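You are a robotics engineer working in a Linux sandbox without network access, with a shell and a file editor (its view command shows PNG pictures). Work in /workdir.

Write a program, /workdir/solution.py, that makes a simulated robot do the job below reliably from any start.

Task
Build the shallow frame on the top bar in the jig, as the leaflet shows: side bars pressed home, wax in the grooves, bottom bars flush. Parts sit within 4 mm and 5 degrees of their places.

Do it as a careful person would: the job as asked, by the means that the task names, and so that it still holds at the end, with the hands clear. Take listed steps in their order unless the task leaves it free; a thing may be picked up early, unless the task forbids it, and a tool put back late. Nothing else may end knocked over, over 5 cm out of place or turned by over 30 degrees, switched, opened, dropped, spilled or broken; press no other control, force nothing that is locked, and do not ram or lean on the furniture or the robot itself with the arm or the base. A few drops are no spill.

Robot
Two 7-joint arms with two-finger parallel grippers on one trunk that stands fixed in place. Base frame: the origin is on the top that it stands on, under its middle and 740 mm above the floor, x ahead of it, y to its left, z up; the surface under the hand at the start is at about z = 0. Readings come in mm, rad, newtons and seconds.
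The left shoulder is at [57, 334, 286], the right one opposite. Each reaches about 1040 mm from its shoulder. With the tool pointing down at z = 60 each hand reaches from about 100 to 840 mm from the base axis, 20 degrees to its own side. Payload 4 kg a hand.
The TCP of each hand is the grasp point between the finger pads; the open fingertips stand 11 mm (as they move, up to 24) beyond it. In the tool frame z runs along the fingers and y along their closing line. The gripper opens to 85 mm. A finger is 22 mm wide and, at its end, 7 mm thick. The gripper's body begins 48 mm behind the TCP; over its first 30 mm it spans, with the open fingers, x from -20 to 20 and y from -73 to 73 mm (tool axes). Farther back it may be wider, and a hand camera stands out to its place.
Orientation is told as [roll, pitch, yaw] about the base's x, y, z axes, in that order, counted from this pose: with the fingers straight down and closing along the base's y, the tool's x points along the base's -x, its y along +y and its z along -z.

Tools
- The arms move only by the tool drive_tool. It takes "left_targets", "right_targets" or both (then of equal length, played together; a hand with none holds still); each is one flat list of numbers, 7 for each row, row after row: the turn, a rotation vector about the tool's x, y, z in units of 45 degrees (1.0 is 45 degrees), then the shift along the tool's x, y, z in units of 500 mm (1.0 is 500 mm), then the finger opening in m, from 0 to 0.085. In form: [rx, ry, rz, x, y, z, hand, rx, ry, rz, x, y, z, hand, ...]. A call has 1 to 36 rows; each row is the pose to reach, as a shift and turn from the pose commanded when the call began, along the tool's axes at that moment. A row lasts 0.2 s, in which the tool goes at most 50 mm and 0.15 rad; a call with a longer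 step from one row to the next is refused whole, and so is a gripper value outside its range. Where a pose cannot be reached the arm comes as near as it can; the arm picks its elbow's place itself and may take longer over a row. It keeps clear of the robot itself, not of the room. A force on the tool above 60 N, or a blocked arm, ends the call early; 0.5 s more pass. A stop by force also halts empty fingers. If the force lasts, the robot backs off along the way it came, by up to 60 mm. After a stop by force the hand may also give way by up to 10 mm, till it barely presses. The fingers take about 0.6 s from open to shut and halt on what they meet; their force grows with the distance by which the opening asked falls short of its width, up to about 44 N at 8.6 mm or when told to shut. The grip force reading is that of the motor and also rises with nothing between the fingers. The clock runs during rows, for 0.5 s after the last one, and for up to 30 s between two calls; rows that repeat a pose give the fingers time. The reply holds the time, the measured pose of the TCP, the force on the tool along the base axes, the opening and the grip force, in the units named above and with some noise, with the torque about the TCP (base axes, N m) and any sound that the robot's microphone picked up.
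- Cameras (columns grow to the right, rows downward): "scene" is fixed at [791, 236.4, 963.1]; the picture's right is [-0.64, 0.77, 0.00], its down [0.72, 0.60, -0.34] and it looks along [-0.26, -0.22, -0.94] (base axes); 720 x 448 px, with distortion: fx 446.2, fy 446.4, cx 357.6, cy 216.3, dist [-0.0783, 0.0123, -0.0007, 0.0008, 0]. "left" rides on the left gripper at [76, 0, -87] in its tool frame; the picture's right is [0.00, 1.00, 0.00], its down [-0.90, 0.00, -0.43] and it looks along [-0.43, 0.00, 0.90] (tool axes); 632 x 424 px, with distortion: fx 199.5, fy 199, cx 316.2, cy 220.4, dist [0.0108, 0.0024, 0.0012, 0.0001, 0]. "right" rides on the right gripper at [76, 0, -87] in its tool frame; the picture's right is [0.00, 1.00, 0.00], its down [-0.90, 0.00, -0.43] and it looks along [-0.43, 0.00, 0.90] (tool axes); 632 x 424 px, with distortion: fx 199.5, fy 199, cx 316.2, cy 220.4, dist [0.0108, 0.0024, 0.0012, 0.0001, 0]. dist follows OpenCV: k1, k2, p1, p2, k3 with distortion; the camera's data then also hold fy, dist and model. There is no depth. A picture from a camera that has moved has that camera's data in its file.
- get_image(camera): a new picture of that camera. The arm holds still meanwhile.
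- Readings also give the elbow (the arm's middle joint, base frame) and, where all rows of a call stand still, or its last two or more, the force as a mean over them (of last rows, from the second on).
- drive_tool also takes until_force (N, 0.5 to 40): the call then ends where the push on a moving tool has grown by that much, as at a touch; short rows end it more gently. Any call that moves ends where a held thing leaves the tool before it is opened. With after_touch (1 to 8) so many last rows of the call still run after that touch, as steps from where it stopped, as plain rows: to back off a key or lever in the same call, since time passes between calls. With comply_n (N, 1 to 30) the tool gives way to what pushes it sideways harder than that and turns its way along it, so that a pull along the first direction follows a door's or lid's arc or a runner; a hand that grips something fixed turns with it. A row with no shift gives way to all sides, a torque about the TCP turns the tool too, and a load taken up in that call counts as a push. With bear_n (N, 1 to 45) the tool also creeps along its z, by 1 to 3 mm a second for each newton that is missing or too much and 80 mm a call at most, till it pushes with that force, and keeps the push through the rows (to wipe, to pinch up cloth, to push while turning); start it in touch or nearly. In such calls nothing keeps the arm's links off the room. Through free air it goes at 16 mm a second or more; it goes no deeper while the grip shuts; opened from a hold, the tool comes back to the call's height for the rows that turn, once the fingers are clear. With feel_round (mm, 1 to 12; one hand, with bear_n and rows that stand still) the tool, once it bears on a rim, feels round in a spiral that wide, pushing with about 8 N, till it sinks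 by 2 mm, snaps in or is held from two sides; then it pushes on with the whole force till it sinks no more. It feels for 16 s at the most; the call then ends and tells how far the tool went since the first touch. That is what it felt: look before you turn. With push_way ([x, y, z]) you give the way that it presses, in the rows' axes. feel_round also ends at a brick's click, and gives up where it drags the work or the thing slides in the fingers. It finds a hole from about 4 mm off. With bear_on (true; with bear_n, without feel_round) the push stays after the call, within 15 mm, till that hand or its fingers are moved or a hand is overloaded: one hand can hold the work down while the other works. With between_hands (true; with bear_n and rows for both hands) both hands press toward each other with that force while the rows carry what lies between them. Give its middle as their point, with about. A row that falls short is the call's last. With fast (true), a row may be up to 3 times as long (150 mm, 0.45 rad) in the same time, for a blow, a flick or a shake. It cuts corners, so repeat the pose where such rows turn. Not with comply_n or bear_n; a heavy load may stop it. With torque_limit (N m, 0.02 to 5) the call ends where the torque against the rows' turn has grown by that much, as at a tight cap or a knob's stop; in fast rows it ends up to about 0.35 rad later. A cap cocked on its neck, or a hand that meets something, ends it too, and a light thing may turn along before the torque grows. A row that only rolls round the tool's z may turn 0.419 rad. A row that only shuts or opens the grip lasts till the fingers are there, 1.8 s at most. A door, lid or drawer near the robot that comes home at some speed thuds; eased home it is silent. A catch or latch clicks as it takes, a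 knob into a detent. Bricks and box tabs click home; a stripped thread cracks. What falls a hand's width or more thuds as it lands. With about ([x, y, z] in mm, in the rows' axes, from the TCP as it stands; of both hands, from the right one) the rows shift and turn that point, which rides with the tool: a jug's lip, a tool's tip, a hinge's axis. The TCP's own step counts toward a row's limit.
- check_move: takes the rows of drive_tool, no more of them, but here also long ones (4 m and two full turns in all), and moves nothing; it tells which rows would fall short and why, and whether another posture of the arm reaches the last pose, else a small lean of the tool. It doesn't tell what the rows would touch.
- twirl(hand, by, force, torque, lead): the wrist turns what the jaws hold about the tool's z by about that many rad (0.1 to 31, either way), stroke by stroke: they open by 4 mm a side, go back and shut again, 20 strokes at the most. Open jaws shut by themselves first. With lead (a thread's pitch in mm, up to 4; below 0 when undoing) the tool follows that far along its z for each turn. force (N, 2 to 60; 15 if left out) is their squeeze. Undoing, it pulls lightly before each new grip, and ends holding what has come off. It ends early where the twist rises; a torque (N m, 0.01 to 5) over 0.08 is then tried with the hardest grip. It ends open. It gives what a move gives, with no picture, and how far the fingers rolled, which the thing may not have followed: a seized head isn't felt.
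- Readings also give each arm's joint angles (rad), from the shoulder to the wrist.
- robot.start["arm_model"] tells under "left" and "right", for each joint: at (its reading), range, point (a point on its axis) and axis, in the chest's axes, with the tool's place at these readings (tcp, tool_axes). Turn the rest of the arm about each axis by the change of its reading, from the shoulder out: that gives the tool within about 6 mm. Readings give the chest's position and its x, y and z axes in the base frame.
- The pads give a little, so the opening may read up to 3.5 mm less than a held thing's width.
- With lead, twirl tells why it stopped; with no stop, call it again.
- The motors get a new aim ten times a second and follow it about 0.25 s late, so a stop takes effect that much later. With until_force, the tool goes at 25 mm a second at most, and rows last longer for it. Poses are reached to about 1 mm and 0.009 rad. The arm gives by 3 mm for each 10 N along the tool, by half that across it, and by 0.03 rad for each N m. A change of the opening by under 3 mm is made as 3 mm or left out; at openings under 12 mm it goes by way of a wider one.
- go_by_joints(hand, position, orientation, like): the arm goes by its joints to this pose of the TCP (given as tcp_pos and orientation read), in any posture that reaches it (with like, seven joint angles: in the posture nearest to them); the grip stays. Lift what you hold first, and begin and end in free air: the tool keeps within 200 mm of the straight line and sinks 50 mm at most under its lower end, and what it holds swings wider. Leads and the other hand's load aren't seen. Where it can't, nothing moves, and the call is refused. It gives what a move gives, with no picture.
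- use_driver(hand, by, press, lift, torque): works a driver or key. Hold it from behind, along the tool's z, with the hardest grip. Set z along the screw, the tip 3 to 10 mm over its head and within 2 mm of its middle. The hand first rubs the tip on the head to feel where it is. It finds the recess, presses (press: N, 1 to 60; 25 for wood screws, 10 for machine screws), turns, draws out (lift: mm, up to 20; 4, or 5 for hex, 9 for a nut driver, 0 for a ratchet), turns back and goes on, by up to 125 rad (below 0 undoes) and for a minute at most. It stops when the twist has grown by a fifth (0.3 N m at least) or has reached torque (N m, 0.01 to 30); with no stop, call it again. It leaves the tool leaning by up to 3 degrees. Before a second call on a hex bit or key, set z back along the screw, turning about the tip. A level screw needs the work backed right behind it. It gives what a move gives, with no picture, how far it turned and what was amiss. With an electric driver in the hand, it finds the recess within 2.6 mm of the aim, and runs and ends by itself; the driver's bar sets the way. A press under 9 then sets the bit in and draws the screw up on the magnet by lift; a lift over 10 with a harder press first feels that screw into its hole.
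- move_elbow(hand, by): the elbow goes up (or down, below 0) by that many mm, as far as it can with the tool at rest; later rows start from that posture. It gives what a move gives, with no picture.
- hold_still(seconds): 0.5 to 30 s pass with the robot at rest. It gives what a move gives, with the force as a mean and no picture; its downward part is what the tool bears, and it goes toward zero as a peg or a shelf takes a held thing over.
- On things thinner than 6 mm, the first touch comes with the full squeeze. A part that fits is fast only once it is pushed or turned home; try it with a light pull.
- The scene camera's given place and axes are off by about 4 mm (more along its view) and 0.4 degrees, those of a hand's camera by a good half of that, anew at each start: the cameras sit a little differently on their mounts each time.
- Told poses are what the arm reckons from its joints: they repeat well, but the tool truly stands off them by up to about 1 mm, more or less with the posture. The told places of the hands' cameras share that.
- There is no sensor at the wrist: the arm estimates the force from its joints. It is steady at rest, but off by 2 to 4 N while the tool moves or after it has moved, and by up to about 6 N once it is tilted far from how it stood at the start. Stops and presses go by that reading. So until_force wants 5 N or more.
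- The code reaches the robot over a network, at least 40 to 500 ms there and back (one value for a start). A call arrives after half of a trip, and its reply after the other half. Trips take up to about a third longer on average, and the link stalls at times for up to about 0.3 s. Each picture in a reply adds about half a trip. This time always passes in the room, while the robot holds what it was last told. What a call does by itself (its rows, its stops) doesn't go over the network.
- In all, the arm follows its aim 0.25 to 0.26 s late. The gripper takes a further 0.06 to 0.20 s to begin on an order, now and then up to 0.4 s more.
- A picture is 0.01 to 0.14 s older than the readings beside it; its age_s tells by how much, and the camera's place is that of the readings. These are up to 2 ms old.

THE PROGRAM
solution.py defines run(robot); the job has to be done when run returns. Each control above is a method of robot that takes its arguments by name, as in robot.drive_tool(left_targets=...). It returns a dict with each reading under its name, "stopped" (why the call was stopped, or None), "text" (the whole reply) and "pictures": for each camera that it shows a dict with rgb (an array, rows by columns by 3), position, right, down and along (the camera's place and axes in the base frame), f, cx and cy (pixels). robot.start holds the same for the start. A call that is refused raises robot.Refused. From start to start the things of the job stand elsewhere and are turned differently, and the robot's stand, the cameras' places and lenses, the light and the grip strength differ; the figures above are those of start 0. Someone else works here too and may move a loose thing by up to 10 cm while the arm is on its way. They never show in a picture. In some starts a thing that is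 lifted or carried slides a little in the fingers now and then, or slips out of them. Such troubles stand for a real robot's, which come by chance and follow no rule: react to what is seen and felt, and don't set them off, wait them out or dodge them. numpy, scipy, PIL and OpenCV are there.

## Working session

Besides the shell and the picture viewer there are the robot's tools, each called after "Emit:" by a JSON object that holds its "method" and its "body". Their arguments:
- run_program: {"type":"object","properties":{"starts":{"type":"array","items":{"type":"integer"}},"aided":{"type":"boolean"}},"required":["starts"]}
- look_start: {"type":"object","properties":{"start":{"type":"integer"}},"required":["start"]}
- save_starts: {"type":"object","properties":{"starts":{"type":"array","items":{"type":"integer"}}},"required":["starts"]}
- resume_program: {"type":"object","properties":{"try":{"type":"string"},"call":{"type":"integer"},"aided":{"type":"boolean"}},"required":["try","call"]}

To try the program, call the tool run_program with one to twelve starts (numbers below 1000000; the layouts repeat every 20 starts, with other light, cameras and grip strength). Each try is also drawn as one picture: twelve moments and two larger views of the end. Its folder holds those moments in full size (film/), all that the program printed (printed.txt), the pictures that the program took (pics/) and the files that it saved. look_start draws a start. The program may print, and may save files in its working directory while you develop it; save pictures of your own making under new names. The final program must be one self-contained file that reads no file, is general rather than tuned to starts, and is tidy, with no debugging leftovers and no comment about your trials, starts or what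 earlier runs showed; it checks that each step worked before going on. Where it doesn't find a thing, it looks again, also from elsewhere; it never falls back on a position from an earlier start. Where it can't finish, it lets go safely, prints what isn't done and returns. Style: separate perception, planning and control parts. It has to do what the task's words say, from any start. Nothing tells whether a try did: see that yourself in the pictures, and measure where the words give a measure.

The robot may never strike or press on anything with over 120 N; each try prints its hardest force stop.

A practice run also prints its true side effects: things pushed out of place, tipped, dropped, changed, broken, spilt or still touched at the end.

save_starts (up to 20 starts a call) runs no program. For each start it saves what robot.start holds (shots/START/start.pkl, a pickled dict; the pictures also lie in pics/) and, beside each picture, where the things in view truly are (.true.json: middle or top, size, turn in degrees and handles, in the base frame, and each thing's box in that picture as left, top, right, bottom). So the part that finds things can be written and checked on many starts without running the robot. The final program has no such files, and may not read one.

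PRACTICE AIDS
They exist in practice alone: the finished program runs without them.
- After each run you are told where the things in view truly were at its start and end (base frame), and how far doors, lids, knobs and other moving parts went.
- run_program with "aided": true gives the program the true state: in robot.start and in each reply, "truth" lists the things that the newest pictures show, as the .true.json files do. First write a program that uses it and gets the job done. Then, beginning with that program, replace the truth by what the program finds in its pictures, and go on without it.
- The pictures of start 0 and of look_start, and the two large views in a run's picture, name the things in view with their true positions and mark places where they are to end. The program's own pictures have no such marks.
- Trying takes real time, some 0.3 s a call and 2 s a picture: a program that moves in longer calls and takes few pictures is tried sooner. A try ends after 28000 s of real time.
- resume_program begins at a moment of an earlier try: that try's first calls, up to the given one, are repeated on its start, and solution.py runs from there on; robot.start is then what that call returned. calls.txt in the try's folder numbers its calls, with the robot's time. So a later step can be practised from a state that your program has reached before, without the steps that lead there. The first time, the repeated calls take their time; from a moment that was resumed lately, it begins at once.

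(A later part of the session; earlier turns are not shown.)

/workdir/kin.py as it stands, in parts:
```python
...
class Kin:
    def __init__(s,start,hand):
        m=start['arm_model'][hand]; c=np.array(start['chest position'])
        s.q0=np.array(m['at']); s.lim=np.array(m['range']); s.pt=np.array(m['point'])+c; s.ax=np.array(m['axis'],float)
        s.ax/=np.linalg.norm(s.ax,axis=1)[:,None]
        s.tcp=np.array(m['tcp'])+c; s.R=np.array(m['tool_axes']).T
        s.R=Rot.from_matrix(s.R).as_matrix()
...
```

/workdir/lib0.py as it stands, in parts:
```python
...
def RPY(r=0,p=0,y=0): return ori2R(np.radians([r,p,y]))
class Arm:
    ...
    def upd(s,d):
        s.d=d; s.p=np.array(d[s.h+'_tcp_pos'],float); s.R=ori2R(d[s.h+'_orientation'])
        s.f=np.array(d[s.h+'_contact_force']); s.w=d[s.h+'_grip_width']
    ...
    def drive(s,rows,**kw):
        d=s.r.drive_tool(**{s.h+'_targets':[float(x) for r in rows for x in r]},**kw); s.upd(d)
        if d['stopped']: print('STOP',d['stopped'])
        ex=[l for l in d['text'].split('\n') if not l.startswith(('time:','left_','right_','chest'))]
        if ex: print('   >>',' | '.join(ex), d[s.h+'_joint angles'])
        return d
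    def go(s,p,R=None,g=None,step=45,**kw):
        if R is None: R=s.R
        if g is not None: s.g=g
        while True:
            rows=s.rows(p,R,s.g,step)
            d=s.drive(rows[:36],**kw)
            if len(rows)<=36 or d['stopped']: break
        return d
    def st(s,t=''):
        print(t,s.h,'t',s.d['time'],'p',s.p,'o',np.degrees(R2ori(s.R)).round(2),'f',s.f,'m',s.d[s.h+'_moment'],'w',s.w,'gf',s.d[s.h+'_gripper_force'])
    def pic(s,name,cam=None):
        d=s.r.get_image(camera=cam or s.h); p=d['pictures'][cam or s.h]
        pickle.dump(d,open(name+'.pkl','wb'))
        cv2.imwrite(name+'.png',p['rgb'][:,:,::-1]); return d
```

```bash
cd /workdir/runs/004_start19; head -20 printed.txt; cat > /workdir/grid.py <<'E'
import sys,cv2,numpy as np
# grid.py out scale cols [crop x0,y0,x1,y1] files...
out=sys.argv[1]; sc=float(sys.argv[2]); cols=int(sys.argv[3]); fs=sys.argv[4:]
ims=[];crop=None
for f in fs:
    if not f.endswith('.png'):
        crop=None if f=='full' else [int(x) for x in f.split(',')]; continue
    im=cv2.imread(f)
    if crop: im=im[crop[1]:crop[3],crop[0]:crop[2]]
    im=cv2.resize(im,None,fx=sc,fy=sc,interpolation=cv2.INTER_CUBIC)
    cv2.putText(im,f.split('/')[-1][:-4],(4,16),0,0.55,(0,255,255),1); ims.append(im)
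H=max(i.shape[0] for i in ims);W=max(i.shape[1] for i in ims)
ims=[cv2.copyMakeBorder(i,0,H-i.shape[0],0,W-i.shape[1],0) for i in ims]
while len(ims)%cols: ims.append(np.zeros_like(ims[0]))
cv2.imwrite(out,np.vstack([np.hstack(ims[i:i+cols]) for i in range(0,len(ims),cols)]))
E
python3 /workdir/grid.py /workdir/v/a.png 1 3 sbtop0.png sbtop1.png sbside0.png sbside1.png neck0.png sbback1.png
```

```text
   >> right joints allow a turn about the tool's z of: [6.283, -0.873] [0.663, -0.396, 0.597, 1.796, 0.216, 1.674, 3.06]
   >> left joints allow a turn about the tool's z of: [0.175, -6.283] [-0.204, 0.892, -1.876, 1.689, 0.853, 1.726, 3.056]
 left t 7.0 p [344.7  99.5 299.7] o [  0.17  -0.17 -89.9 ] f [-0.8  1.6 -0.3] m [-0.18, -0.14, -0.02] w 85.1 gf 0.1
   >> left joints allow a turn about the tool's z of: [0.175, -6.283] [-0.202, 0.895, -1.874, 1.682, 0.85, 1.733, 3.068]
 left t 8.0 p [345.1 100.5 300.1] o [ -0.29   0.   -90.18] f [-0.9  0.9 -0.1] m [-0.15, -0.17, -0.05] w 85.1 gf 0.1
   >> left joints allow a turn about the tool's z of: [0.175, -6.283] [0.365, 1.03, -1.536, 1.351, 1.035, 1.658, 2.985]
 left t 10.6 p [345.5 -93.7 230.4] o [  0.11   0.17 -90.13] f [ 0.1  1.2 -0.9] m [-0.24, -0.06, -0.01] w 85.1 gf 0.1
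   >> left joints allow a turn about the tool's z of: [0.175, -6.283] [0.353, 1.182, -1.436, 1.52, 1.171, 1.464, 2.882]
 left t 12.7 p [344.6 -96.1 114.6] o [ -0.11  -0.11 -89.61] f [-1.1  0.5 -0.2] m [-0.04, -0.19, 0.01] w 85.1 gf 0.0
   >> left joints allow a turn about the tool's z of: [0.175, -6.283] [0.389, 1.203, -1.414, 1.478, 1.185, 1.459, 2.899]
 left t 14.2 p [ 345.7 -110.6  104.6] o [ -0.11   0.   -90.18] f [-0.1  0.6 -1.1] m [-0.06, -0.12, 0.0] w 85.1 gf 0.0
   >> left joints allow a turn about the tool's z of: [0.175, -6.283] [0.365, 1.026, -1.536, 1.356, 1.037, 1.651, 2.981]
 left t 16.1 p [344.1 -95.1 230.4] o [  0.29  -0.11 -90.24] f [-0.5  0.2 -0.3] m [-0.01, -0.24, -0.13] w 85.1 gf 0.0
   >> left joints allow a turn about the tool's z of: [0.175, -6.283] [-0.515, 1.312, -1.957, 2.196, 1.306, 0.951, 2.897]
 left t 18.3 p [344.6  19.9 230.7] o [  0.   -44.81 -89.61] f [-1.4 -0.3  0.1] m [0.02, -0.11, 0.19] w 85.1 gf 0.0
   >> left joints allow a turn about the tool's z of: [1.571, -5.934] [-0.508, 1.623, -1.756, 2.323, 1.799, 0.737, 2.78]
 left t 19.7 p [345.  -20.8 174.4] o [  0.29 -59.87 -90.3 ] f [-1.8  1.3  0.4] m [-0.03, 0.13, 0.35] w 85.1 gf 0.1
   >> left joints allow a turn about the tool's z of: [1.222, -5.934] [-0.538, 1.857, -1.655, 2.381, 2.143, 0.574, 2.709]
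 left t 21.6 p [329.3 -44.  180.3] o [ -0.8  -75.   -89.32] f [-0.9  2.2  1.2] m [0.19, 0.07, 0.2] w 85.1 gf 0.0
   >> left joints allow a turn about the tool's z of: [0.175, -6.283] [0.031, 0.902, -1.63, 1.637, 0.902, 1.574, 3.025]
```

View /workdir/v/a.png

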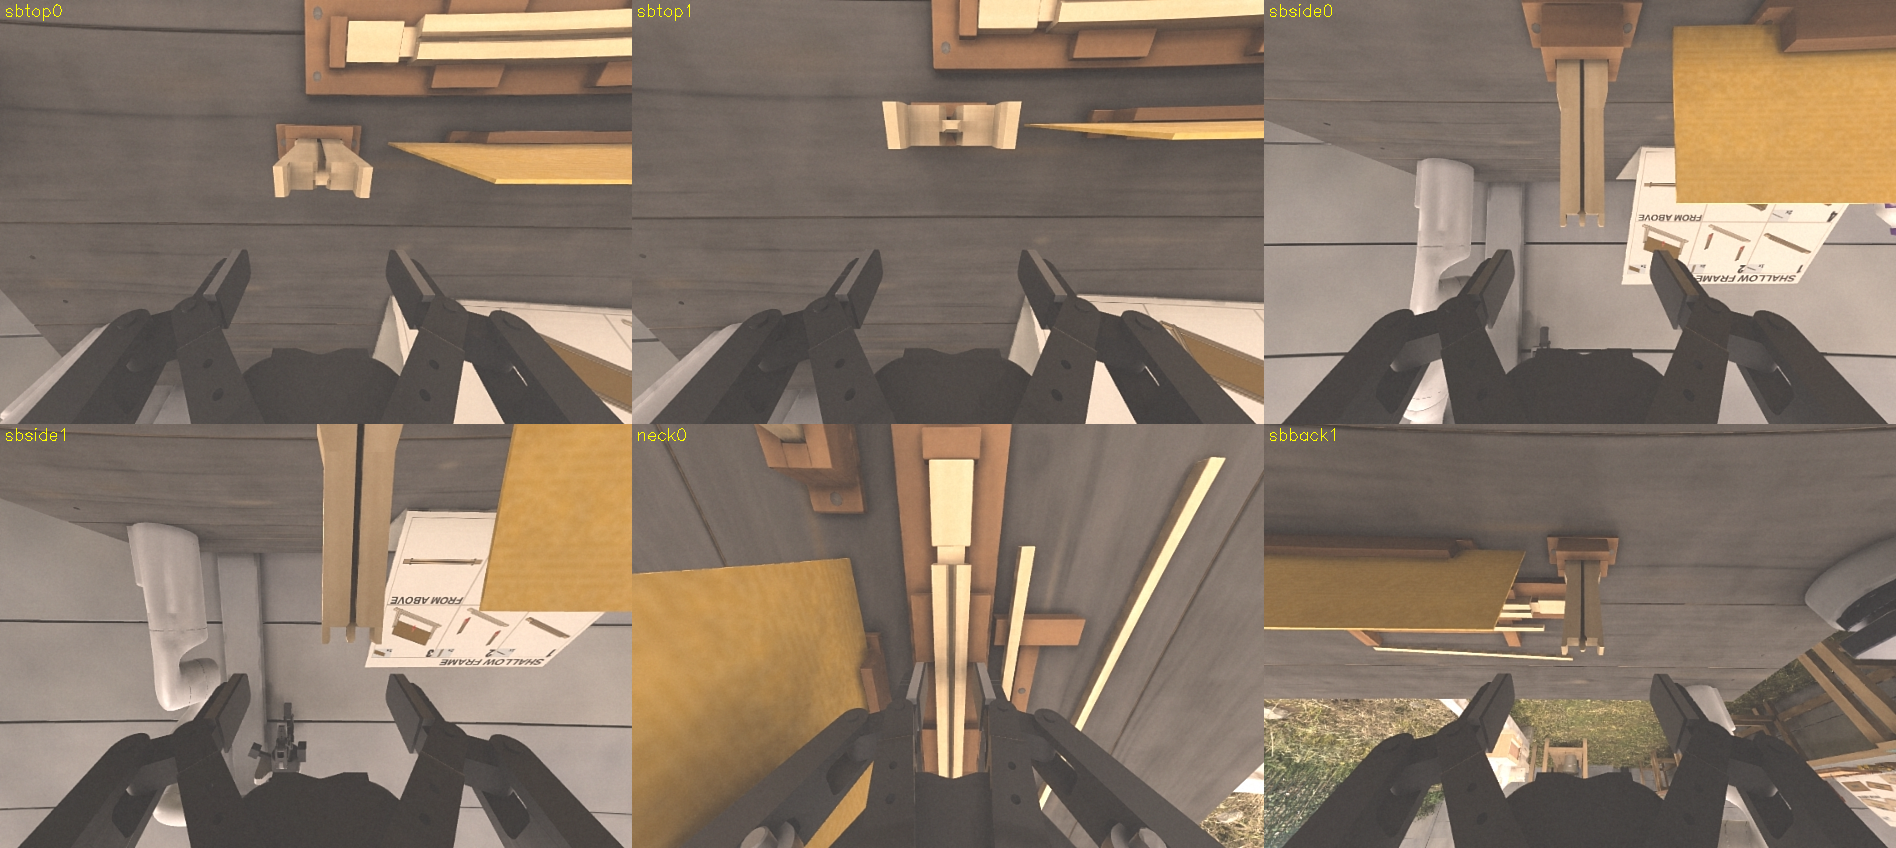

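```bash
cd /workdir/runs/004_start19; python3 /workdir/grid.py /workdir/v/a.png 5 2 235,85,405,185 sbtop1.png 240,110,410,210 sbtop0.png 270,150,440,250 sbside1.png 240,75,410,175 neck0.png 320,0,490,100 sbtop0.png  235,170,405,270 sbside0.png
```

```text
(no output)
```

View /workdir/v/a.png

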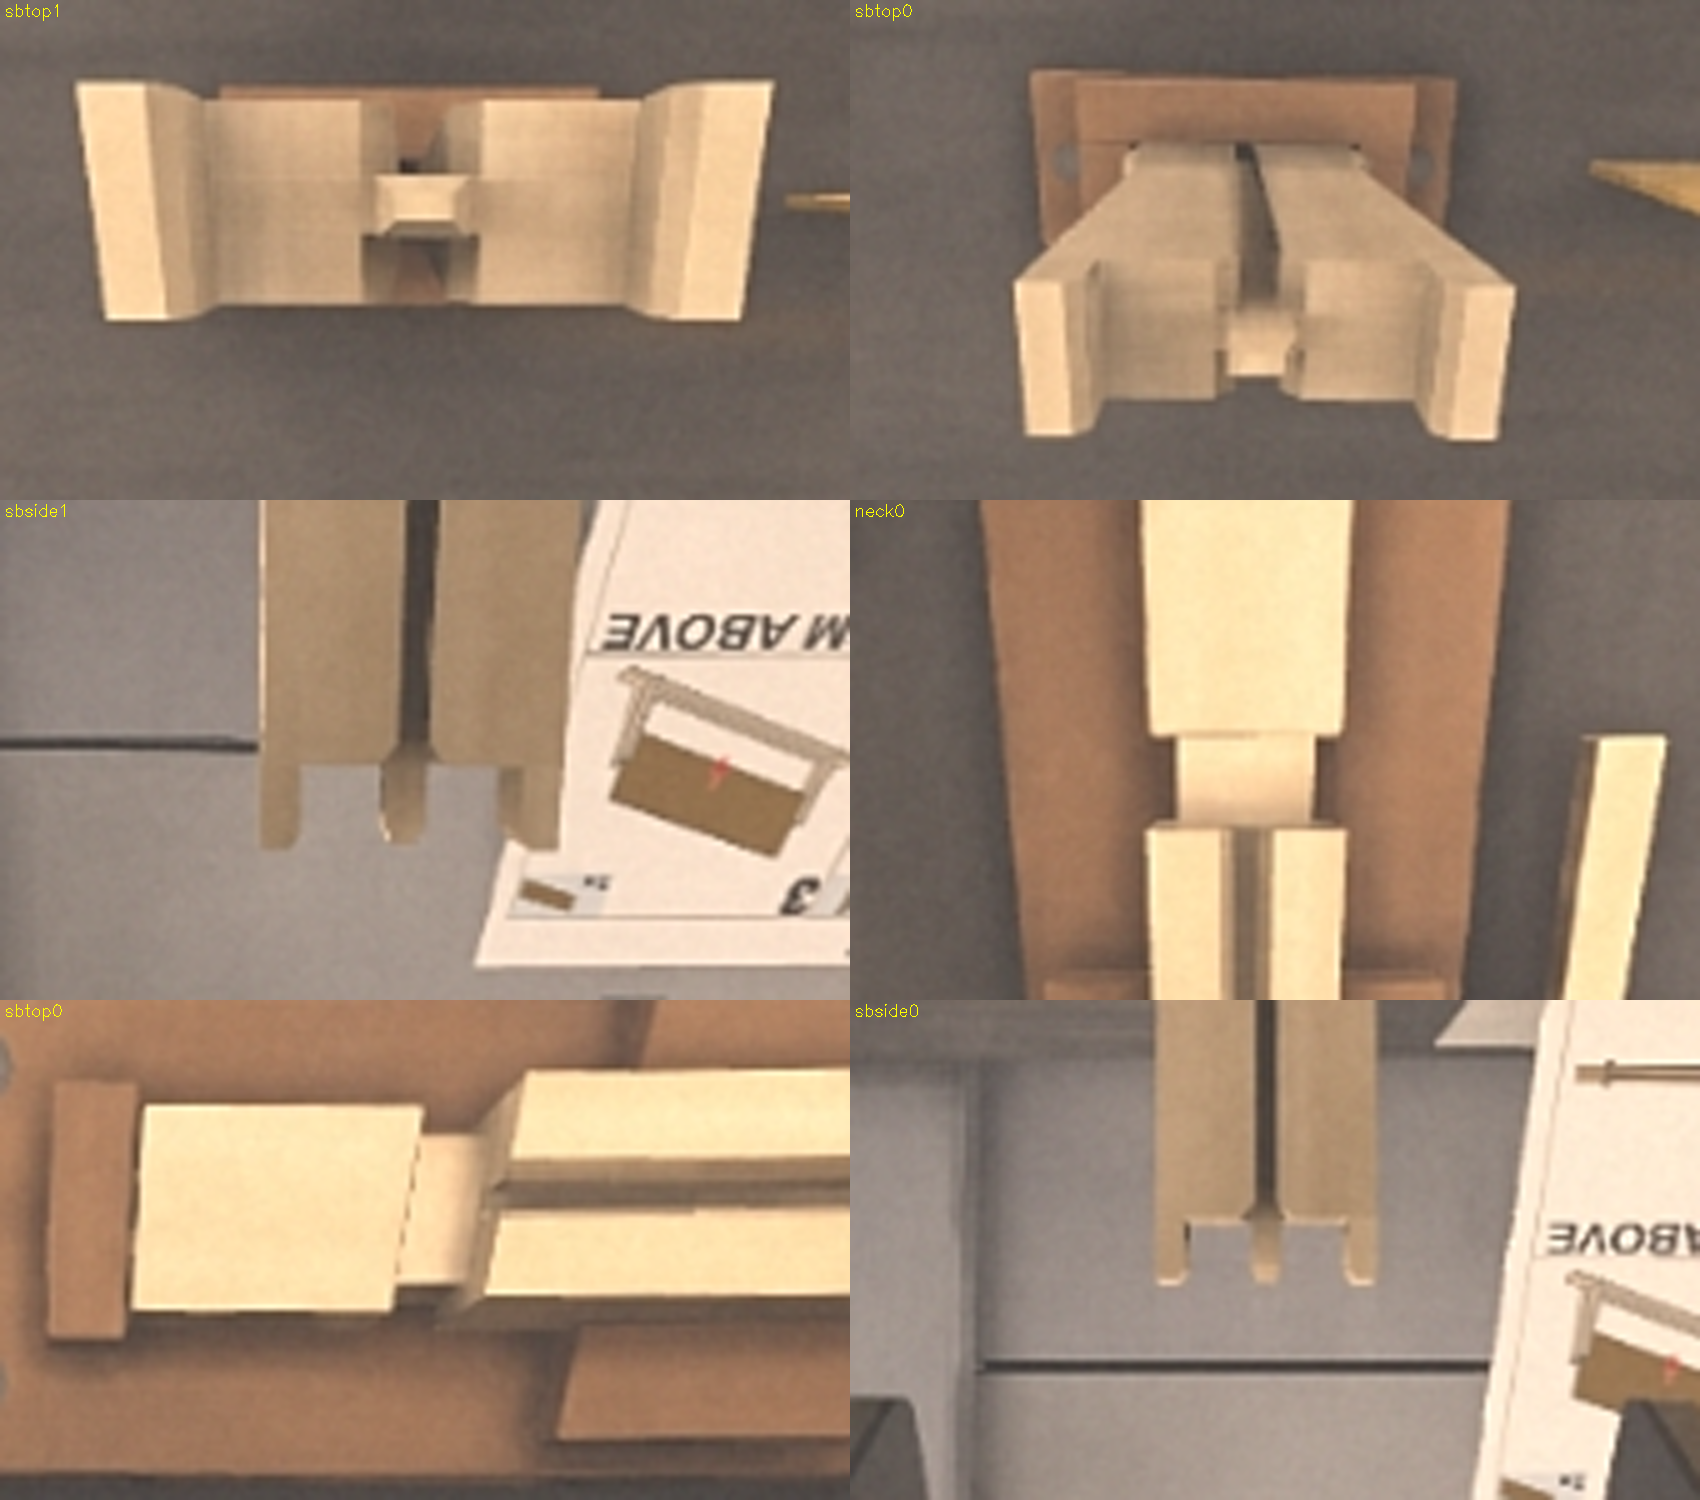

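```bash
cd /workdir; cat > cam.py <<'E'
import numpy as np, cv2, pickle
np.set_printoptions(precision=2,suppress=True,linewidth=160)
class Cam:
    def __init__(s,p):
        s.rgb=p['rgb']; s.c=np.array(p['position'],float)
        M=np.array([p['right'],p['down'],p['along']],float); u,_,vt=np.linalg.svd(M); s.M=u@vt
        s.K=np.array([[p['f'],0,p['cx']],[0,p.get('fy',p['f']),p['cy']],[0,0,1]]); s.D=np.array(p.get('dist',np.zeros(5)),float)
    def proj(s,P):
        P=np.asarray(P,float); Q=(P.reshape(-1,3)-s.c)@s.M.T
        x=Q[:,0]/Q[:,2]; y=Q[:,1]/Q[:,2]; r2=x*x+y*y; k1,k2,p1,p2,k3=s.D
        k=1+k1*r2+k2*r2**2+k3*r2**3
        u=x*k+2*p1*x*y+p2*(r2+2*x*x); v=y*k+p1*(r2+2*y*y)+2*p2*x*y
        return np.stack([u*s.K[0,0]+s.K[0,2],v*s.K[1,1]+s.K[1,2]],1).reshape(P.shape[:-1]+(2,))
    def ray(s,uv):
        n=cv2.undistortPoints(np.asarray(uv,float).reshape(-1,1,2),s.K,s.D).reshape(-1,2)
        return np.c_[n,np.ones(len(n))]@s.M
    def on(s,uv,axis,val):
        r=s.ray(uv); t=(val-s.c[axis])/r[:,axis]; return s.c+r*t[:,None]
def load(f,c=None):
    d=pickle.load(open(f,'rb')); p=d['pictures']; return Cam(p[c] if c else list(p.values())[0])
def ortho(cam,o,a,b,ra,rb,res):
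    A,B=np.meshgrid(np.arange(ra[0],ra[1],res),np.arange(rb[1],rb[0],-res))
    P=np.array(o,float)+A[...,None]*np.array(a)+B[...,None]*np.array(b)
    uv=cam.proj(P).astype(np.float32)
    return cv2.remap(cam.rgb,uv[...,0],uv[...,1],cv2.INTER_CUBIC)
def orthogrid(cam,o,a,b,ra,rb,res,step=5,title=''):
    im=ortho(cam,o,a,b,ra,rb,res)[:,:,::-1].copy(); ov=im.copy()
    for x in np.arange(np.ceil(ra[0]/step)*step,ra[1],step):
        u=int(round((x-ra[0])/res)); cv2.line(ov,(u,0),(u,im.shape[0]),(255,255,0),1)
        if x%(2*step)==0: cv2.putText(im,'%g'%x,(u+1,10),0,0.4,(255,255,0));cv2.putText(ov,'%g'%x,(u+1,10),0,0.4,(255,255,0))
    for y in np.arange(np.ceil(rb[0]/step)*step,rb[1],step):
        v=int(round((rb[1]-y)/res)); cv2.line(ov,(0,v),(im.shape[1],v),(255,255,0),1)
        if y%(2*step)==0: cv2.putText(im,'%g'%y,(0,v-1),0,0.4,(255,255,0));cv2.putText(ov,'%g'%y,(0,v-1),0,0.4,(255,255,0))
    im=cv2.addWeighted(im,.75,ov,.25,0); cv2.putText(im,title,(30,30),0,0.5,(0,0,255)); return im
def tile(ims,cols):
    H=max(i.shape[0] for i in ims);W=max(i.shape[1] for i in ims)
    ims=[cv2.copyMakeBorder(i,0,H-i.shape[0],0,W-i.shape[1],0) for i in ims]
    while len(ims)%cols: ims.append(np.zeros_like(ims[0]))
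    return np.vstack([np.hstack(ims[i:i+cols]) for i in range(0,len(ims),cols)])
def tri(obs):
    A=np.zeros((3,3));b=np.zeros(3)
    for c,uv in obs:
        r=c.ray([uv])[0]; r/=np.linalg.norm(r); Q=np.eye(3)-np.outer(r,r); A+=Q;b+=Q@c.c
    return np.linalg.solve(A,b)
E
python3 - <<'E'
import sys; sys.path.insert(0,'/workdir')
from cam import *
D='/workdir/runs/004_start19/'
X,Y,Z=np.eye(3)
ims=[orthogrid(load(D+'sbtop1.pkl'),[345,-35,148],X,Y,(-25,25),(-12,12),0.08,2,'z148'),
orthogrid(load(D+'sbtop1.pkl'),[345,-35,140],X,Y,(-25,25),(-12,12),0.08,2,'z140'),
orthogrid(load(D+'sbside1.pkl'),[345,-30.5,0],X,Z,(-25,25),(128,152),0.08,2,'face'),
orthogrid(load(D+'neck0.pkl'),[580,32,32],X,Y,(-225,-150),(-18,18),0.12,2,'z32'),
orthogrid(load(D+'sbtop0.pkl'),[580,32,32],X,Y,(-225,-150),(-18,18),0.12,2,'z32'),
orthogrid(load(D+'neck0.pkl'),[580,32,24],X,Y,(-225,-150),(-18,18),0.12,2,'z24'),
orthogrid(load(D+'sbtop0.pkl'),[580,32,24],X,Y,(-225,-150),(-18,18),0.12,2,'z24'),
orthogrid(load(D+'sbside0.pkl'),[345,-30.5,0],Z,X,(0,155),(-35,35),0.25,5,'face'),
]
cv2.imwrite('/workdir/v/a.png',tile(ims,2))
E
```

```text
(no output)
```

View /workdir/v/a.png

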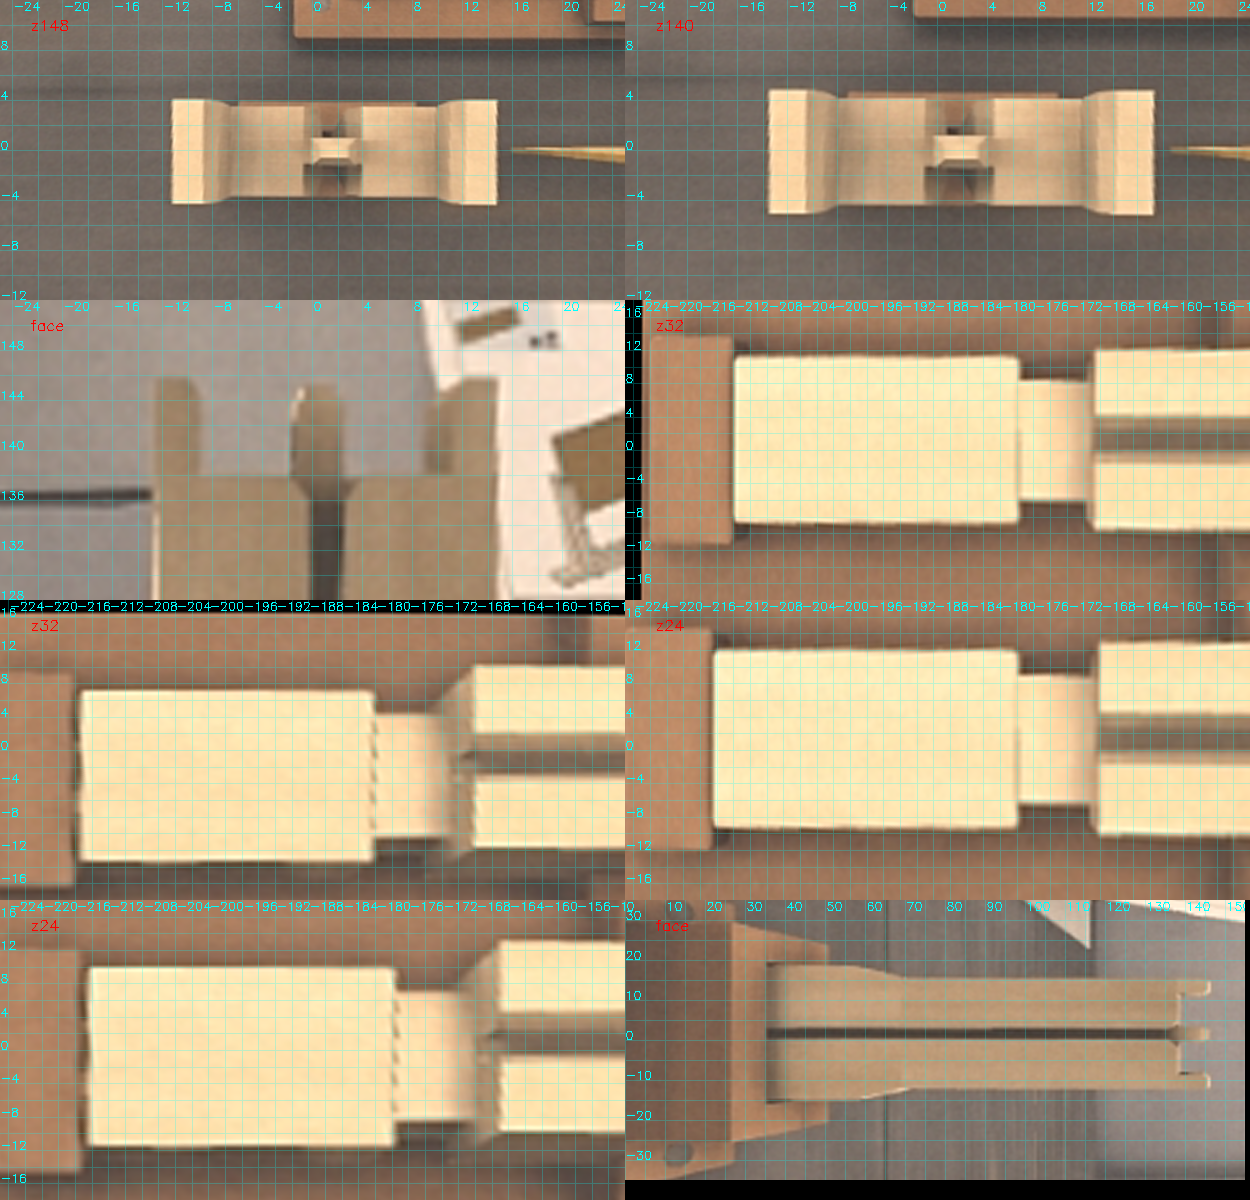

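```bash
cd /workdir; python3 - <<'E'
s=open('lib0.py').read()
s=s.replace("('time:','left_','right_','chest')","('time:','left_','right_','chest','left joints allow','right joints allow')")
s+='''    def fine(s,p,R,n=3):
        for i in range(n):
            s.go(p,R); s.err(p,R)
    def err(s,p,R,t=''):
        print('   err',t,(s.p-p).round(2),np.degrees(Rot.from_matrix(s.R@R.T).as_rotvec()).round(2),'f',s.f)
    def grip(s,g,n=3):
        s.g=g; return s.drive([[0]*6+[g]]*n)
def tru(d,name=None):
    for t in d['truth']:
        if name is None or name in t['name']: print('   truth',t['name'],t['centre'],t['yaw'],t['tilt'],t['foot_top_z'])
'''
open('lib0.py','w').write(s)
E
cat > body.py <<'E'
def run(robot):
    L=Arm(robot,'left'); Rr=Arm(robot,'right')
    L.go([300,200,200],RPY())
    L.fine([300,200,60],RPY(),5)
    for k in range(3):
        L.upd(robot.hold_still(seconds=1)); L.err([300,200,60],RPY(),'hold')
    for k in range(8):
        L.drive([[0,0,0,0,0.2/500,0,L.g]]); L.err([300,200,60],RPY(),'step')
    for k in range(8):
        L.drive([[0,0,0,0,-0.2/500,0,L.g]]); L.err([300,200,60],RPY(),'step')
    for g in [0.0,0.010,0.02,0.03,0.05,0.085]:
        L.go([300,200,35],RPY(),g=g); L.grip(g)
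        d=L.go([300,200,0],RPY(),until_force=6,step=10); L.st('touch %g'%g)
        L.upd(robot.hold_still(seconds=1)); L.st('   hold')
        L.go([300,200,35],RPY());L.st('   up')
    L.go([300,200,220],RPY(),g=0.04)
    L.go([345,-35,220],RPY())
    L.fine([345,-35,142],RPY(),2); L.pic('pre')
    L.grip(0); L.st('grip'); tru(L.pic('grip'),'side')
    L.go([345,-35,200],RPY(),step=10); L.st('lift'); tru(L.pic('lift'),'side')
    L.go([345,40,330],RPY())
    L.go([300,60,400],RPY(0,0,0)); L.st()
    Rr.go([280,-150,300],RPY(0,0,0))
    Rr.go([280,-150,300],RPY(0,0,90))
    Rr.go([300,-60,235],RPY(0,-75,90)); Rr.st()
    Rr.go([300,50,205],RPY(0,-75,90)); Rr.st(); Rr.pic('foot0')
    for a in (45,90):
        L.go([300,60,400],RPY(0,0,a)); L.st(); Rr.pic('foot%d'%a); L.pic('own%d'%a)
E
cat lib0.py body.py > solution.py
```

```text
(no output)
```

Emit:
{"method": "run_program", "body": {"starts": [19], "aided": true}}

```text
start 19: the program ran to its end; ended at 105 s after 77 calls; force stops 0; side effects: sf side1 is still touched; picture: runs/005_start19/film.png
truly, at the start (base frame, mm): wax foundation sheet middle [580.0, -37.0, 70.0], turned 180.0 degrees; frame bottom bar middle [538.0, 160.0, 4.0], turned 175.0 degrees; frame bottom bar middle [580.0, 77.0, 18.0], turned 180.0 degrees; frame side bar middle [815.0, -35.0, 78.0], turned -90.0 degrees; frame side bar middle [345.0, -35.0, 78.0], turned -90.0 degrees; leaflet middle [652.0, -335.0, 133.0], turned 177.0 degrees; frame top bar middle [580.0, 32.0, 23.0], turned 180.0 degrees
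truly, at the end (base frame, mm): wax foundation sheet middle [580.0, -37.0, 70.0], turned 180.0 degrees; frame bottom bar middle [538.0, 160.0, 4.0], turned 175.0 degrees; frame bottom bar middle [580.0, 77.0, 18.0], turned 180.0 degrees; frame side bar middle [815.0, -35.0, 78.0], turned -90.0 degrees; frame side bar middle [300.0, 60.0, 335.0], turned 0.0 degrees; frame top bar middle [580.0, 32.0, 23.0], turned 180.0 degrees
48.0]
   truth frame side bar [345.0, -35.0, 78.0] -90.0 0 [8.0, 148.0]
lift left t 83.9 p [344.3 -34.8 201. ] o [ 0.    0.   -0.11] f [-1.   0.4 -1.5] m [-0.03, -0.3, -0.25] w 8.9 gf 38.1
   truth frame side bar [815.0, -35.0, 78.0] -90.0 0 [8.0, 148.0]
   truth frame side bar [344.0, -35.0, 136.0] -90.0 0 [66.0, 206.0]
 left t 87.3 p [299.6  60.  399.3] o [-0.11  0.06  0.  ] f [-1.3  1.1  0.2] m [-0.11, -0.28, -0.13] w 8.9 gf 38.0
STOP stopped in row 8 (right hand): the arm was blocked (upper arm on something outside); the commanded pose is now the measured one
   >> the right upper arm leant on something, up to 46 N | hardest press of base, trunk or arm so far: 44 N | stops so far: 1 | stopped in row 8 (right hand): the arm was blocked (upper arm on something outside); the commanded pose is now the measured one [2.224, -0.281, 1.243, 1.944, 0.3, 1.314, 2.855]
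STOP stopped in row 2 (right hand): the arm was blocked (upper arm on something outside); the commanded pose is now the measured one
   >> the right upper arm leant on something, up to 52 N | hardest press of base, trunk or arm so far: 46 N | stops so far: 2 | stopped in row 2 (right hand): the arm was blocked (upper arm on something outside); the commanded pose is now the measured one [2.224, -0.281, 1.227, 1.955, 0.312, 1.302, 2.843]
 right t 96.8 p [ 279.6 -148.7  298.6] o [-2.12 -0.23 45.72] f [ 1.2 -0.1 -1.3] m [-0.01, 0.13, -0.09] w 85.1 gf 0.1
STOP stopped in row 2 (right hand): the arm was blocked; the commanded pose is now the measured one
   >> the right upper arm leant on something, up to 50 N | hardest press of base, trunk or arm so far: 49 N | stops so far: 3 | stopped in row 2 (right hand): the arm was blocked; the commanded pose is now the measured one [2.229, -0.283, 1.206, 1.972, 0.339, 1.274, 2.82]
 right t 97.9 p [ 280.7 -144.2  295.1] o [-3.21 -1.6  46.58] f [ 1.1  0.3 -1. ] m [0.13, 0.06, -0.07] w 85.1 gf 0.1
   >> the right upper arm leant on something, up to 10 N | hardest press of base, trunk or arm so far: 49 N | stops so far: 3 [0.258, 0.166, -0.709, 1.419, 0.106, 1.597, 1.403]
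 left t 100.5 p [300.   59.8 400.4] o [ 0.11  0.11 44.81] f [-1.  -0.1 -0.3] m [0.1, -0.18, -0.1] w 8.9 gf 37.8
   >> the right upper arm leant on something, up to 10 N | hardest press of base, trunk or arm so far: 49 N | stops so far: 3 [0.337, 0.152, -0.606, 1.428, 0.087, 1.59, 0.628]
 left t 103.6 p [300.   60.2 399.3] o [-0.11 -0.11 90.3 ] f [-0.8  1.6 -1.5] m [-0.18, -0.29, 0.03] w 8.9 gf 37.6
```

```bash
cd /workdir/runs/005_start19; head -70 printed.txt | cut -c1-220
```

```text
   err  [0.9 0.7 0. ] [0.   0.23 0.  ] f [-0.4  1.1 -0.3]
   err  [-0.2 -0.3  0.3] [-0.11 -0.52 -0.  ] f [-0.9  0.1 -0.1]
   err  [-0.2 -0.4  0.5] [ 0.23  0.29 -0.  ] f [ 0.4  0.2 -0.3]
   err  [ 0.1  0.5 -0.5] [ 0.   -0.17  0.  ] f [1.3 0.9 0.5]
   err  [ 0.1  0.5 -0.4] [ 0.   -0.17  0.  ] f [1.3 0.9 0.6]
   err hold [ 0.1  0.5 -0.4] [ 0.   -0.17  0.  ] f [1.3 0.9 0.5]
   err hold [ 0.   0.5 -0.4] [ 0.   -0.17  0.  ] f [1.2 0.9 0.4]
   err hold [ 0.   0.5 -0.4] [ 0.   -0.17  0.  ] f [1.3 0.9 0.4]
   err step [ 0.   0.5 -0.4] [ 0.   -0.17  0.  ] f [1.2 0.9 0.5]
   err step [ 0.1  0.5 -0.4] [ 0.   -0.17  0.  ] f [1.2 0.9 0.5]
   err step [ 0.   0.5 -0.4] [ 0.   -0.17  0.  ] f [1.3 1.  0.5]
   err step [ 0.   0.5 -0.4] [ 0.   -0.17  0.  ] f [1.2 1.  0.5]
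   err step [ 0.1  0.5 -0.4] [ 0.   -0.17  0.  ] f [1.2 1.  0.5]
   err step [0.  1.  0.2] [ 0.   -0.17  0.  ] f [-0.6  0.6 -0.7]
   err step [-0.1  1.   0.2] [ 0.   -0.06  0.  ] f [-0.5  0.5 -0.7]
   err step [-0.1  0.9  0.2] [ 0.   -0.17  0.  ] f [-0.5  0.6 -0.8]
   err step [-0.1  1.   0.2] [ 0.   -0.17  0.  ] f [-0.6  0.6 -0.9]
   err step [-0.1  1.   0.2] [ 0.   -0.17  0.  ] f [-0.6  0.6 -0.8]
   err step [-0.1  1.   0.2] [ 0.   -0.17  0.  ] f [-0.5  0.6 -0.8]
   err step [-0.1  1.   0.2] [ 0.   -0.06  0.  ] f [-0.5  0.6 -0.8]
   err step [-0.1  1.   0.2] [ 0.   -0.06  0.  ] f [-0.5  0.5 -0.8]
   err step [-0.3 -0.2  0. ] [ 0.   -0.17  0.  ] f [-0.1  1.1 -0.9]
   err step [-0.3 -0.1 -0.1] [ 0.   -0.06  0.  ] f [-0.1  1.1 -0.9]
   err step [-0.3 -0.1  0. ] [ 0.   -0.17  0.  ] f [-0.1  1.  -0.9]
STOP stopped in row 3 (left hand): the force on the tool changed by as much as was asked; the commanded pose now lies on the row's line, as far along as the tool got
   >> stopped in row 3 (left hand): the force on the tool changed by as much as was asked; the commanded pose now lies on the row's line, as far along as the tool got [0.339, 0.571, -0.202, 2.416, 0.578, 0.201, 2.065]
touch 0 left t 33.1 p [299.8 200.2  23.7] o [0.11 0.11 0.  ] f [-0.5  1.   1.3] m [-0.08, -0.05, 0.02] w 0.0 gf 27.7
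   hold left t 34.9 p [300.1 200.1  23.7] o [0.11 0.11 0.  ] f [-0.1  0.7  0.4] m [-0.05, -0.05, 0.0] w 0.0 gf 27.7
   up left t 35.9 p [300.  199.9  35.2] o [ 0.    0.   -0.11] f [-0.7  0.9 -0.6] m [-0.04, -0.17, -0.24] w 0.0 gf 27.7
STOP stopped in row 2 (left hand): the force on the tool changed by as much as was asked; the commanded pose now lies on the row's line, as far along as the tool got
   >> stopped in row 2 (left hand): the force on the tool changed by as much as was asked; the commanded pose now lies on the row's line, as far along as the tool got [0.332, 0.569, -0.208, 2.416, 0.585, 0.201, 2.061]
touch 0.01 left t 40.4 p [299.9 200.7  24.1] o [ 0.    0.11 -0.11] f [-0.6  0.3  0.2] m [-0.07, -0.08, 0.03] w 10.0 gf 0.1
   hold left t 42.2 p [299.8 199.8  24.1] o [ 0.    0.11 -0.11] f [-0.3  0.5 -0.2] m [-0.1, -0.02, 0.05] w 10.0 gf 0.1
   up left t 43.2 p [300.8 200.4  35. ] o [ 0.    0.11 -0.11] f [-1.4 -0.4 -0.6] m [-0.03, -0.22, -0.1] w 10.0 gf 0.0
STOP stopped in row 3 (left hand): the force on the tool changed by as much as was asked; the commanded pose now lies on the row's line, as far along as the tool got
   >> stopped in row 3 (left hand): the force on the tool changed by as much as was asked; the commanded pose now lies on the row's line, as far along as the tool got [0.347, 0.567, -0.195, 2.421, 0.595, 0.188, 2.037]
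touch 0.02 left t 47.7 p [299.9 199.3  24.1] o [-0.11 -0.29  0.29] f [-0.8  1.   1. ] m [-0.09, -0.21, 0.07] w 20.0 gf 0.4
   hold left t 49.5 p [300.  199.3  24.2] o [-0.11 -0.29  0.29] f [-0.9  1.   0.5] m [-0.1, -0.2, 0.07] w 20.0 gf 0.3
   up left t 50.5 p [299.7 200.6  35.3] o [ 0.11  0.23 -0.29] f [-0.5  0.3 -1. ] m [0.07, -0.09, -0.17] w 20.0 gf 0.0
STOP stopped in row 3 (left hand): the force on the tool changed by as much as was asked; the commanded pose now lies on the row's line, as far along as the tool got
   >> stopped in row 3 (left hand): the force on the tool changed by as much as was asked; the commanded pose now lies on the row's line, as far along as the tool got [0.33, 0.572, -0.215, 2.412, 0.6, 0.206, 2.033]
touch 0.03 left t 55.0 p [299.6 200.   23.3] o [0.11 0.17 0.29] f [-1.1  0.9  0. ] m [-0.09, -0.16, 0.1] w 30.0 gf 0.0
   hold left t 56.7 p [299.9 199.8  23.3] o [0.11 0.17 0.29] f [-0.7  0.6 -0.6] m [-0.1, -0.12, 0.09] w 30.0 gf 0.0
   up left t 57.7 p [299.9 200.   35.2] o [ 0.   -0.29 -0.29] f [-1.   0.7 -0.9] m [-0.08, -0.33, -0.06] w 30.0 gf 0.0
STOP stopped in row 3 (left hand): the force on the tool changed by as much as was asked; the commanded pose now lies on the row's line, as far along as the tool got
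   >> stopped in row 3 (left hand): the force on the tool changed by as much as was asked; the commanded pose now lies on the row's line, as far along as the tool got [0.335, 0.579, -0.202, 2.419, 0.618, 0.185, 2.025]
touch 0.05 left t 62.4 p [300.  199.8  20.8] o [-0.23  0.11  0.11] f [ 0.3  1.2 -0.6] m [-0.15, -0.05, 0.03] w 50.0 gf 0.2
   hold left t 64.2 p [299.9 199.9  20.8] o [-0.23  0.11  0.11] f [ 0.3  1.3 -0.9] m [-0.16, -0.03, 0.03] w 50.0 gf 0.1
   up left t 65.2 p [300.2 200.1  35. ] o [ 0.23 -0.11  0.11] f [-1.5  0.7 -1.1] m [-0.22, -0.31, -0.08] w 50.0 gf 0.0
STOP stopped in row 4 (left hand): the force on the tool changed by as much as was asked; the commanded pose now lies on the row's line, as far along as the tool got
   >> stopped in row 4 (left hand): the force on the tool changed by as much as was asked; the commanded pose now lies on the row's line, as far along as the tool got [0.38, 0.611, -0.148, 2.424, 0.654, 0.141, 1.995]
touch 0.085 left t 70.2 p [300.4 200.   10.6] o [ 0.    0.   -0.17] f [-1.2  1.1  0.8] m [-0.07, -0.3, 0.04] w 85.1 gf 0.8
   hold left t 72.0 p [300.3 200.1  10.7] o [ 0.    0.   -0.29] f [-1.5  1.1  0.3] m [-0.08, -0.31, 0.04] w 85.1 gf 0.6
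   up left t 73.0 p [299.1 200.   34.5] o [ 0.   -0.11  0.23] f [-0.8  1.2 -0.6] m [-0.09, -0.21, -0.13] w 84.7 gf 0.0
   err  [ 0.2 -0.2 -0.1] [ 0.    0.   -0.17] f [-0.9  0.5  1. ]
   err  [0.1 0.  0.2] [ 0.    0.   -0.11] f [-0.6  0.4  1.1]
grip left t 81.5 p [345.1 -34.9 142.1] o [ 0.    0.   -0.11] f [-0.7  0.4  1.2] m [-0.05, -0.22, 0.07] w 8.9 gf 38.0
   truth frame side bar [815.0, -35.0, 78.0] -90.0 0 [8.0, 148.0]
   truth frame side bar [345.0, -35.0, 78.0] -90.0 0 [8.0, 148.0]
lift left t 83.9 p [344.3 -34.8 201. ] o [ 0.    0.   -0.11] f [-1.   0.4 -1.5] m [-0.03, -0.3, -0.25] w 8.9 gf 38.1
   truth frame side bar [815.0, -35.0, 78.0] -90.0 0 [8.0, 148.0]
   truth frame side bar [344.0, -35.0, 136.0] -90.0 0 [66.0, 206.0]
 left t 87.3 p [299.6  60.  399.3] o [-0.11  0.06  0.  ] f [-1.3  1.1  0.2] m [-0.11, -0.28, -0.13] w 8.9 gf 38.0
STOP stopped in row 8 (right hand): the arm was blocked (upper arm on something outside); the commanded pose is now the measured one
   >> the right upper arm leant on something, up to 46 N | hardest press of base, trunk or arm so far: 44 N | stops so far: 1 | stopped in row 8 (right hand): the arm was blocked (upper arm on something outside); the com
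STOP stopped in row 2 (right hand): the arm was blocked (upper arm on something outside); the commanded pose is now the measured one
   >> the right upper arm leant on something, up to 52 N | hardest press of base, trunk or arm so far: 46 N | stops so far: 2 | stopped in row 2 (right hand): the arm was blocked (upper arm on something outside); the com
 right t 96.8 p [ 279.6 -148.7  298.6] o [-2.12 -0.23 45.72] f [ 1.2 -0.1 -1.3] m [-0.01, 0.13, -0.09] w 85.1 gf 0.1
STOP stopped in row 2 (right hand): the arm was blocked; the commanded pose is now the measured one
   >> the right upper arm leant on something, up to 50 N | hardest press of base, trunk or arm so far: 49 N | stops so far: 3 | stopped in row 2 (right hand): the arm was blocked; the commanded pose is now the measured o
```

View /workdir/runs/005_start19/film.png

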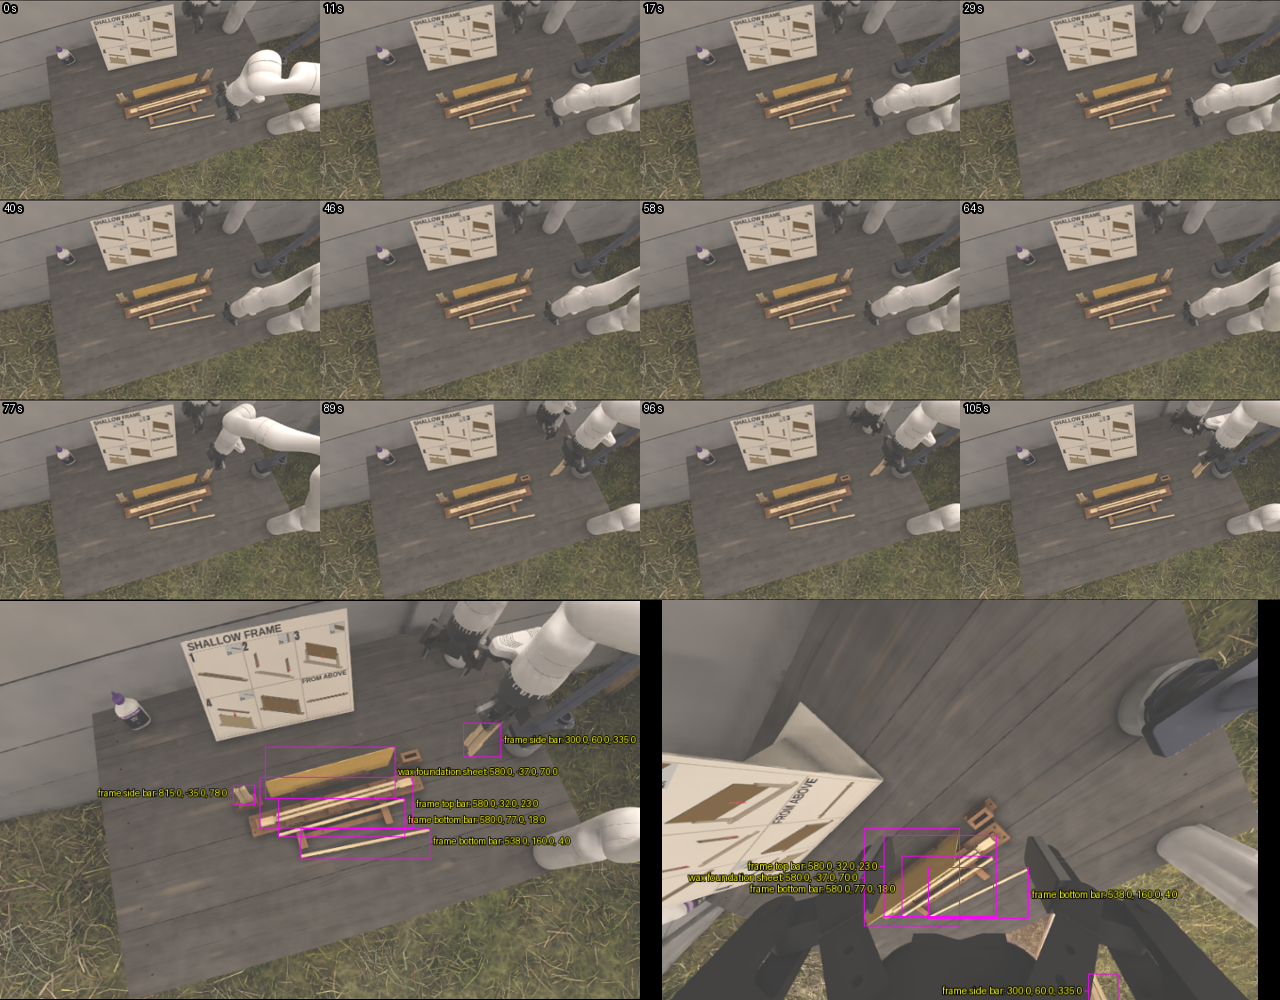

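```bash
cd /workdir; cat > body.py <<'E'
def run(robot):
    L=Arm(robot,'left')
    cp,cR=L.p.copy(),L.R.copy()
    rng=np.random.default_rng(0); log=[]
    def to(p,R,n=1,rep=0,tag='',**kw):
        nonlocal cp,cR
        dp=cR.T@(np.array(p,float)-cp); rv=Rot.from_matrix(cR.T@R).as_rotvec()
        rows=[list(rv*k/n/(np.pi/4))+list(dp*k/n/500)+[0.03] for k in range(1,n+1)]
        rows+=[rows[-1]]*rep
        d=L.drive(rows,**kw); cp,cR=np.array(p,float),R
        log.append((tag,cp.copy(),L.p-cp,np.degrees(Rot.from_matrix(L.R@R.T).as_rotvec()),L.f,d['left_joint angles'],d['time']))
    P=np.array([560,120,280.]); R=RPY()
    to(P,R,8)
    for tag,amp,n,rep in [('big1',20,1,0),('big1rep',20,1,4),('big10',20,10,0),('mid',4,1,0),('small',1.5,1,0),('small_rep',1.5,1,4)]:
        for k in range(10):
            to(P+rng.uniform(-amp,amp,3),R,n,rep,tag)
    to(P,R,1)
    for k in range(1,16): to(P-[0,0,0.4*k],R,1,0,'down0.4')
    to(P,R,1)
    for k in range(1,16): to(P-[0,0,2*k],R,1,0,'down2')
    to(P,R,1)
    for k in range(1,12): to(P,RPY(0,0,0.1*k),1,0,'yaw0.1')
    to(P,R,1)
    for k in range(1,8): to(P-[0,0,5*k],R,1,0,'until',until_force=10)
    pickle.dump(log,open('log.pkl','wb'))
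E
cat lib0.py body.py > solution.py
```

```text
(no output)
```

Emit:
{"method": "run_program", "body": {"starts": [19]}}

```text
start 19: the program ran to its end; ended at 152 s after 113 calls; force stops 0; side effects: none; picture: runs/006_start19/film.png
truly, at the start (base frame, mm): wax foundation sheet middle [580.0, -37.0, 70.0], turned 180.0 degrees; frame bottom bar middle [538.0, 160.0, 4.0], turned 175.0 degrees; frame bottom bar middle [580.0, 77.0, 18.0], turned 180.0 degrees; frame side bar middle [815.0, -35.0, 78.0], turned -90.0 degrees; frame side bar middle [345.0, -35.0, 78.0], turned -90.0 degrees; leaflet middle [652.0, -335.0, 133.0], turned 177.0 degrees; frame top bar middle [580.0, 32.0, 23.0], turned 180.0 degrees
truly, at the end (base frame, mm): wax foundation sheet middle [580.0, -37.0, 70.0], turned 180.0 degrees; frame bottom bar middle [538.0, 160.0, 4.0], turned 175.0 degrees; frame bottom bar middle [580.0, 77.0, 18.0], turned 180.0 degrees; frame side bar middle [815.0, -35.0, 78.0], turned -90.0 degrees; frame side bar middle [345.0, -35.0, 78.0], turned -90.0 degrees; frame top bar middle [580.0, 32.0, 23.0], turned 180.0 degrees; leaflet middle [652.0, -335.0, 133.0], turned 177.0 degrees
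```

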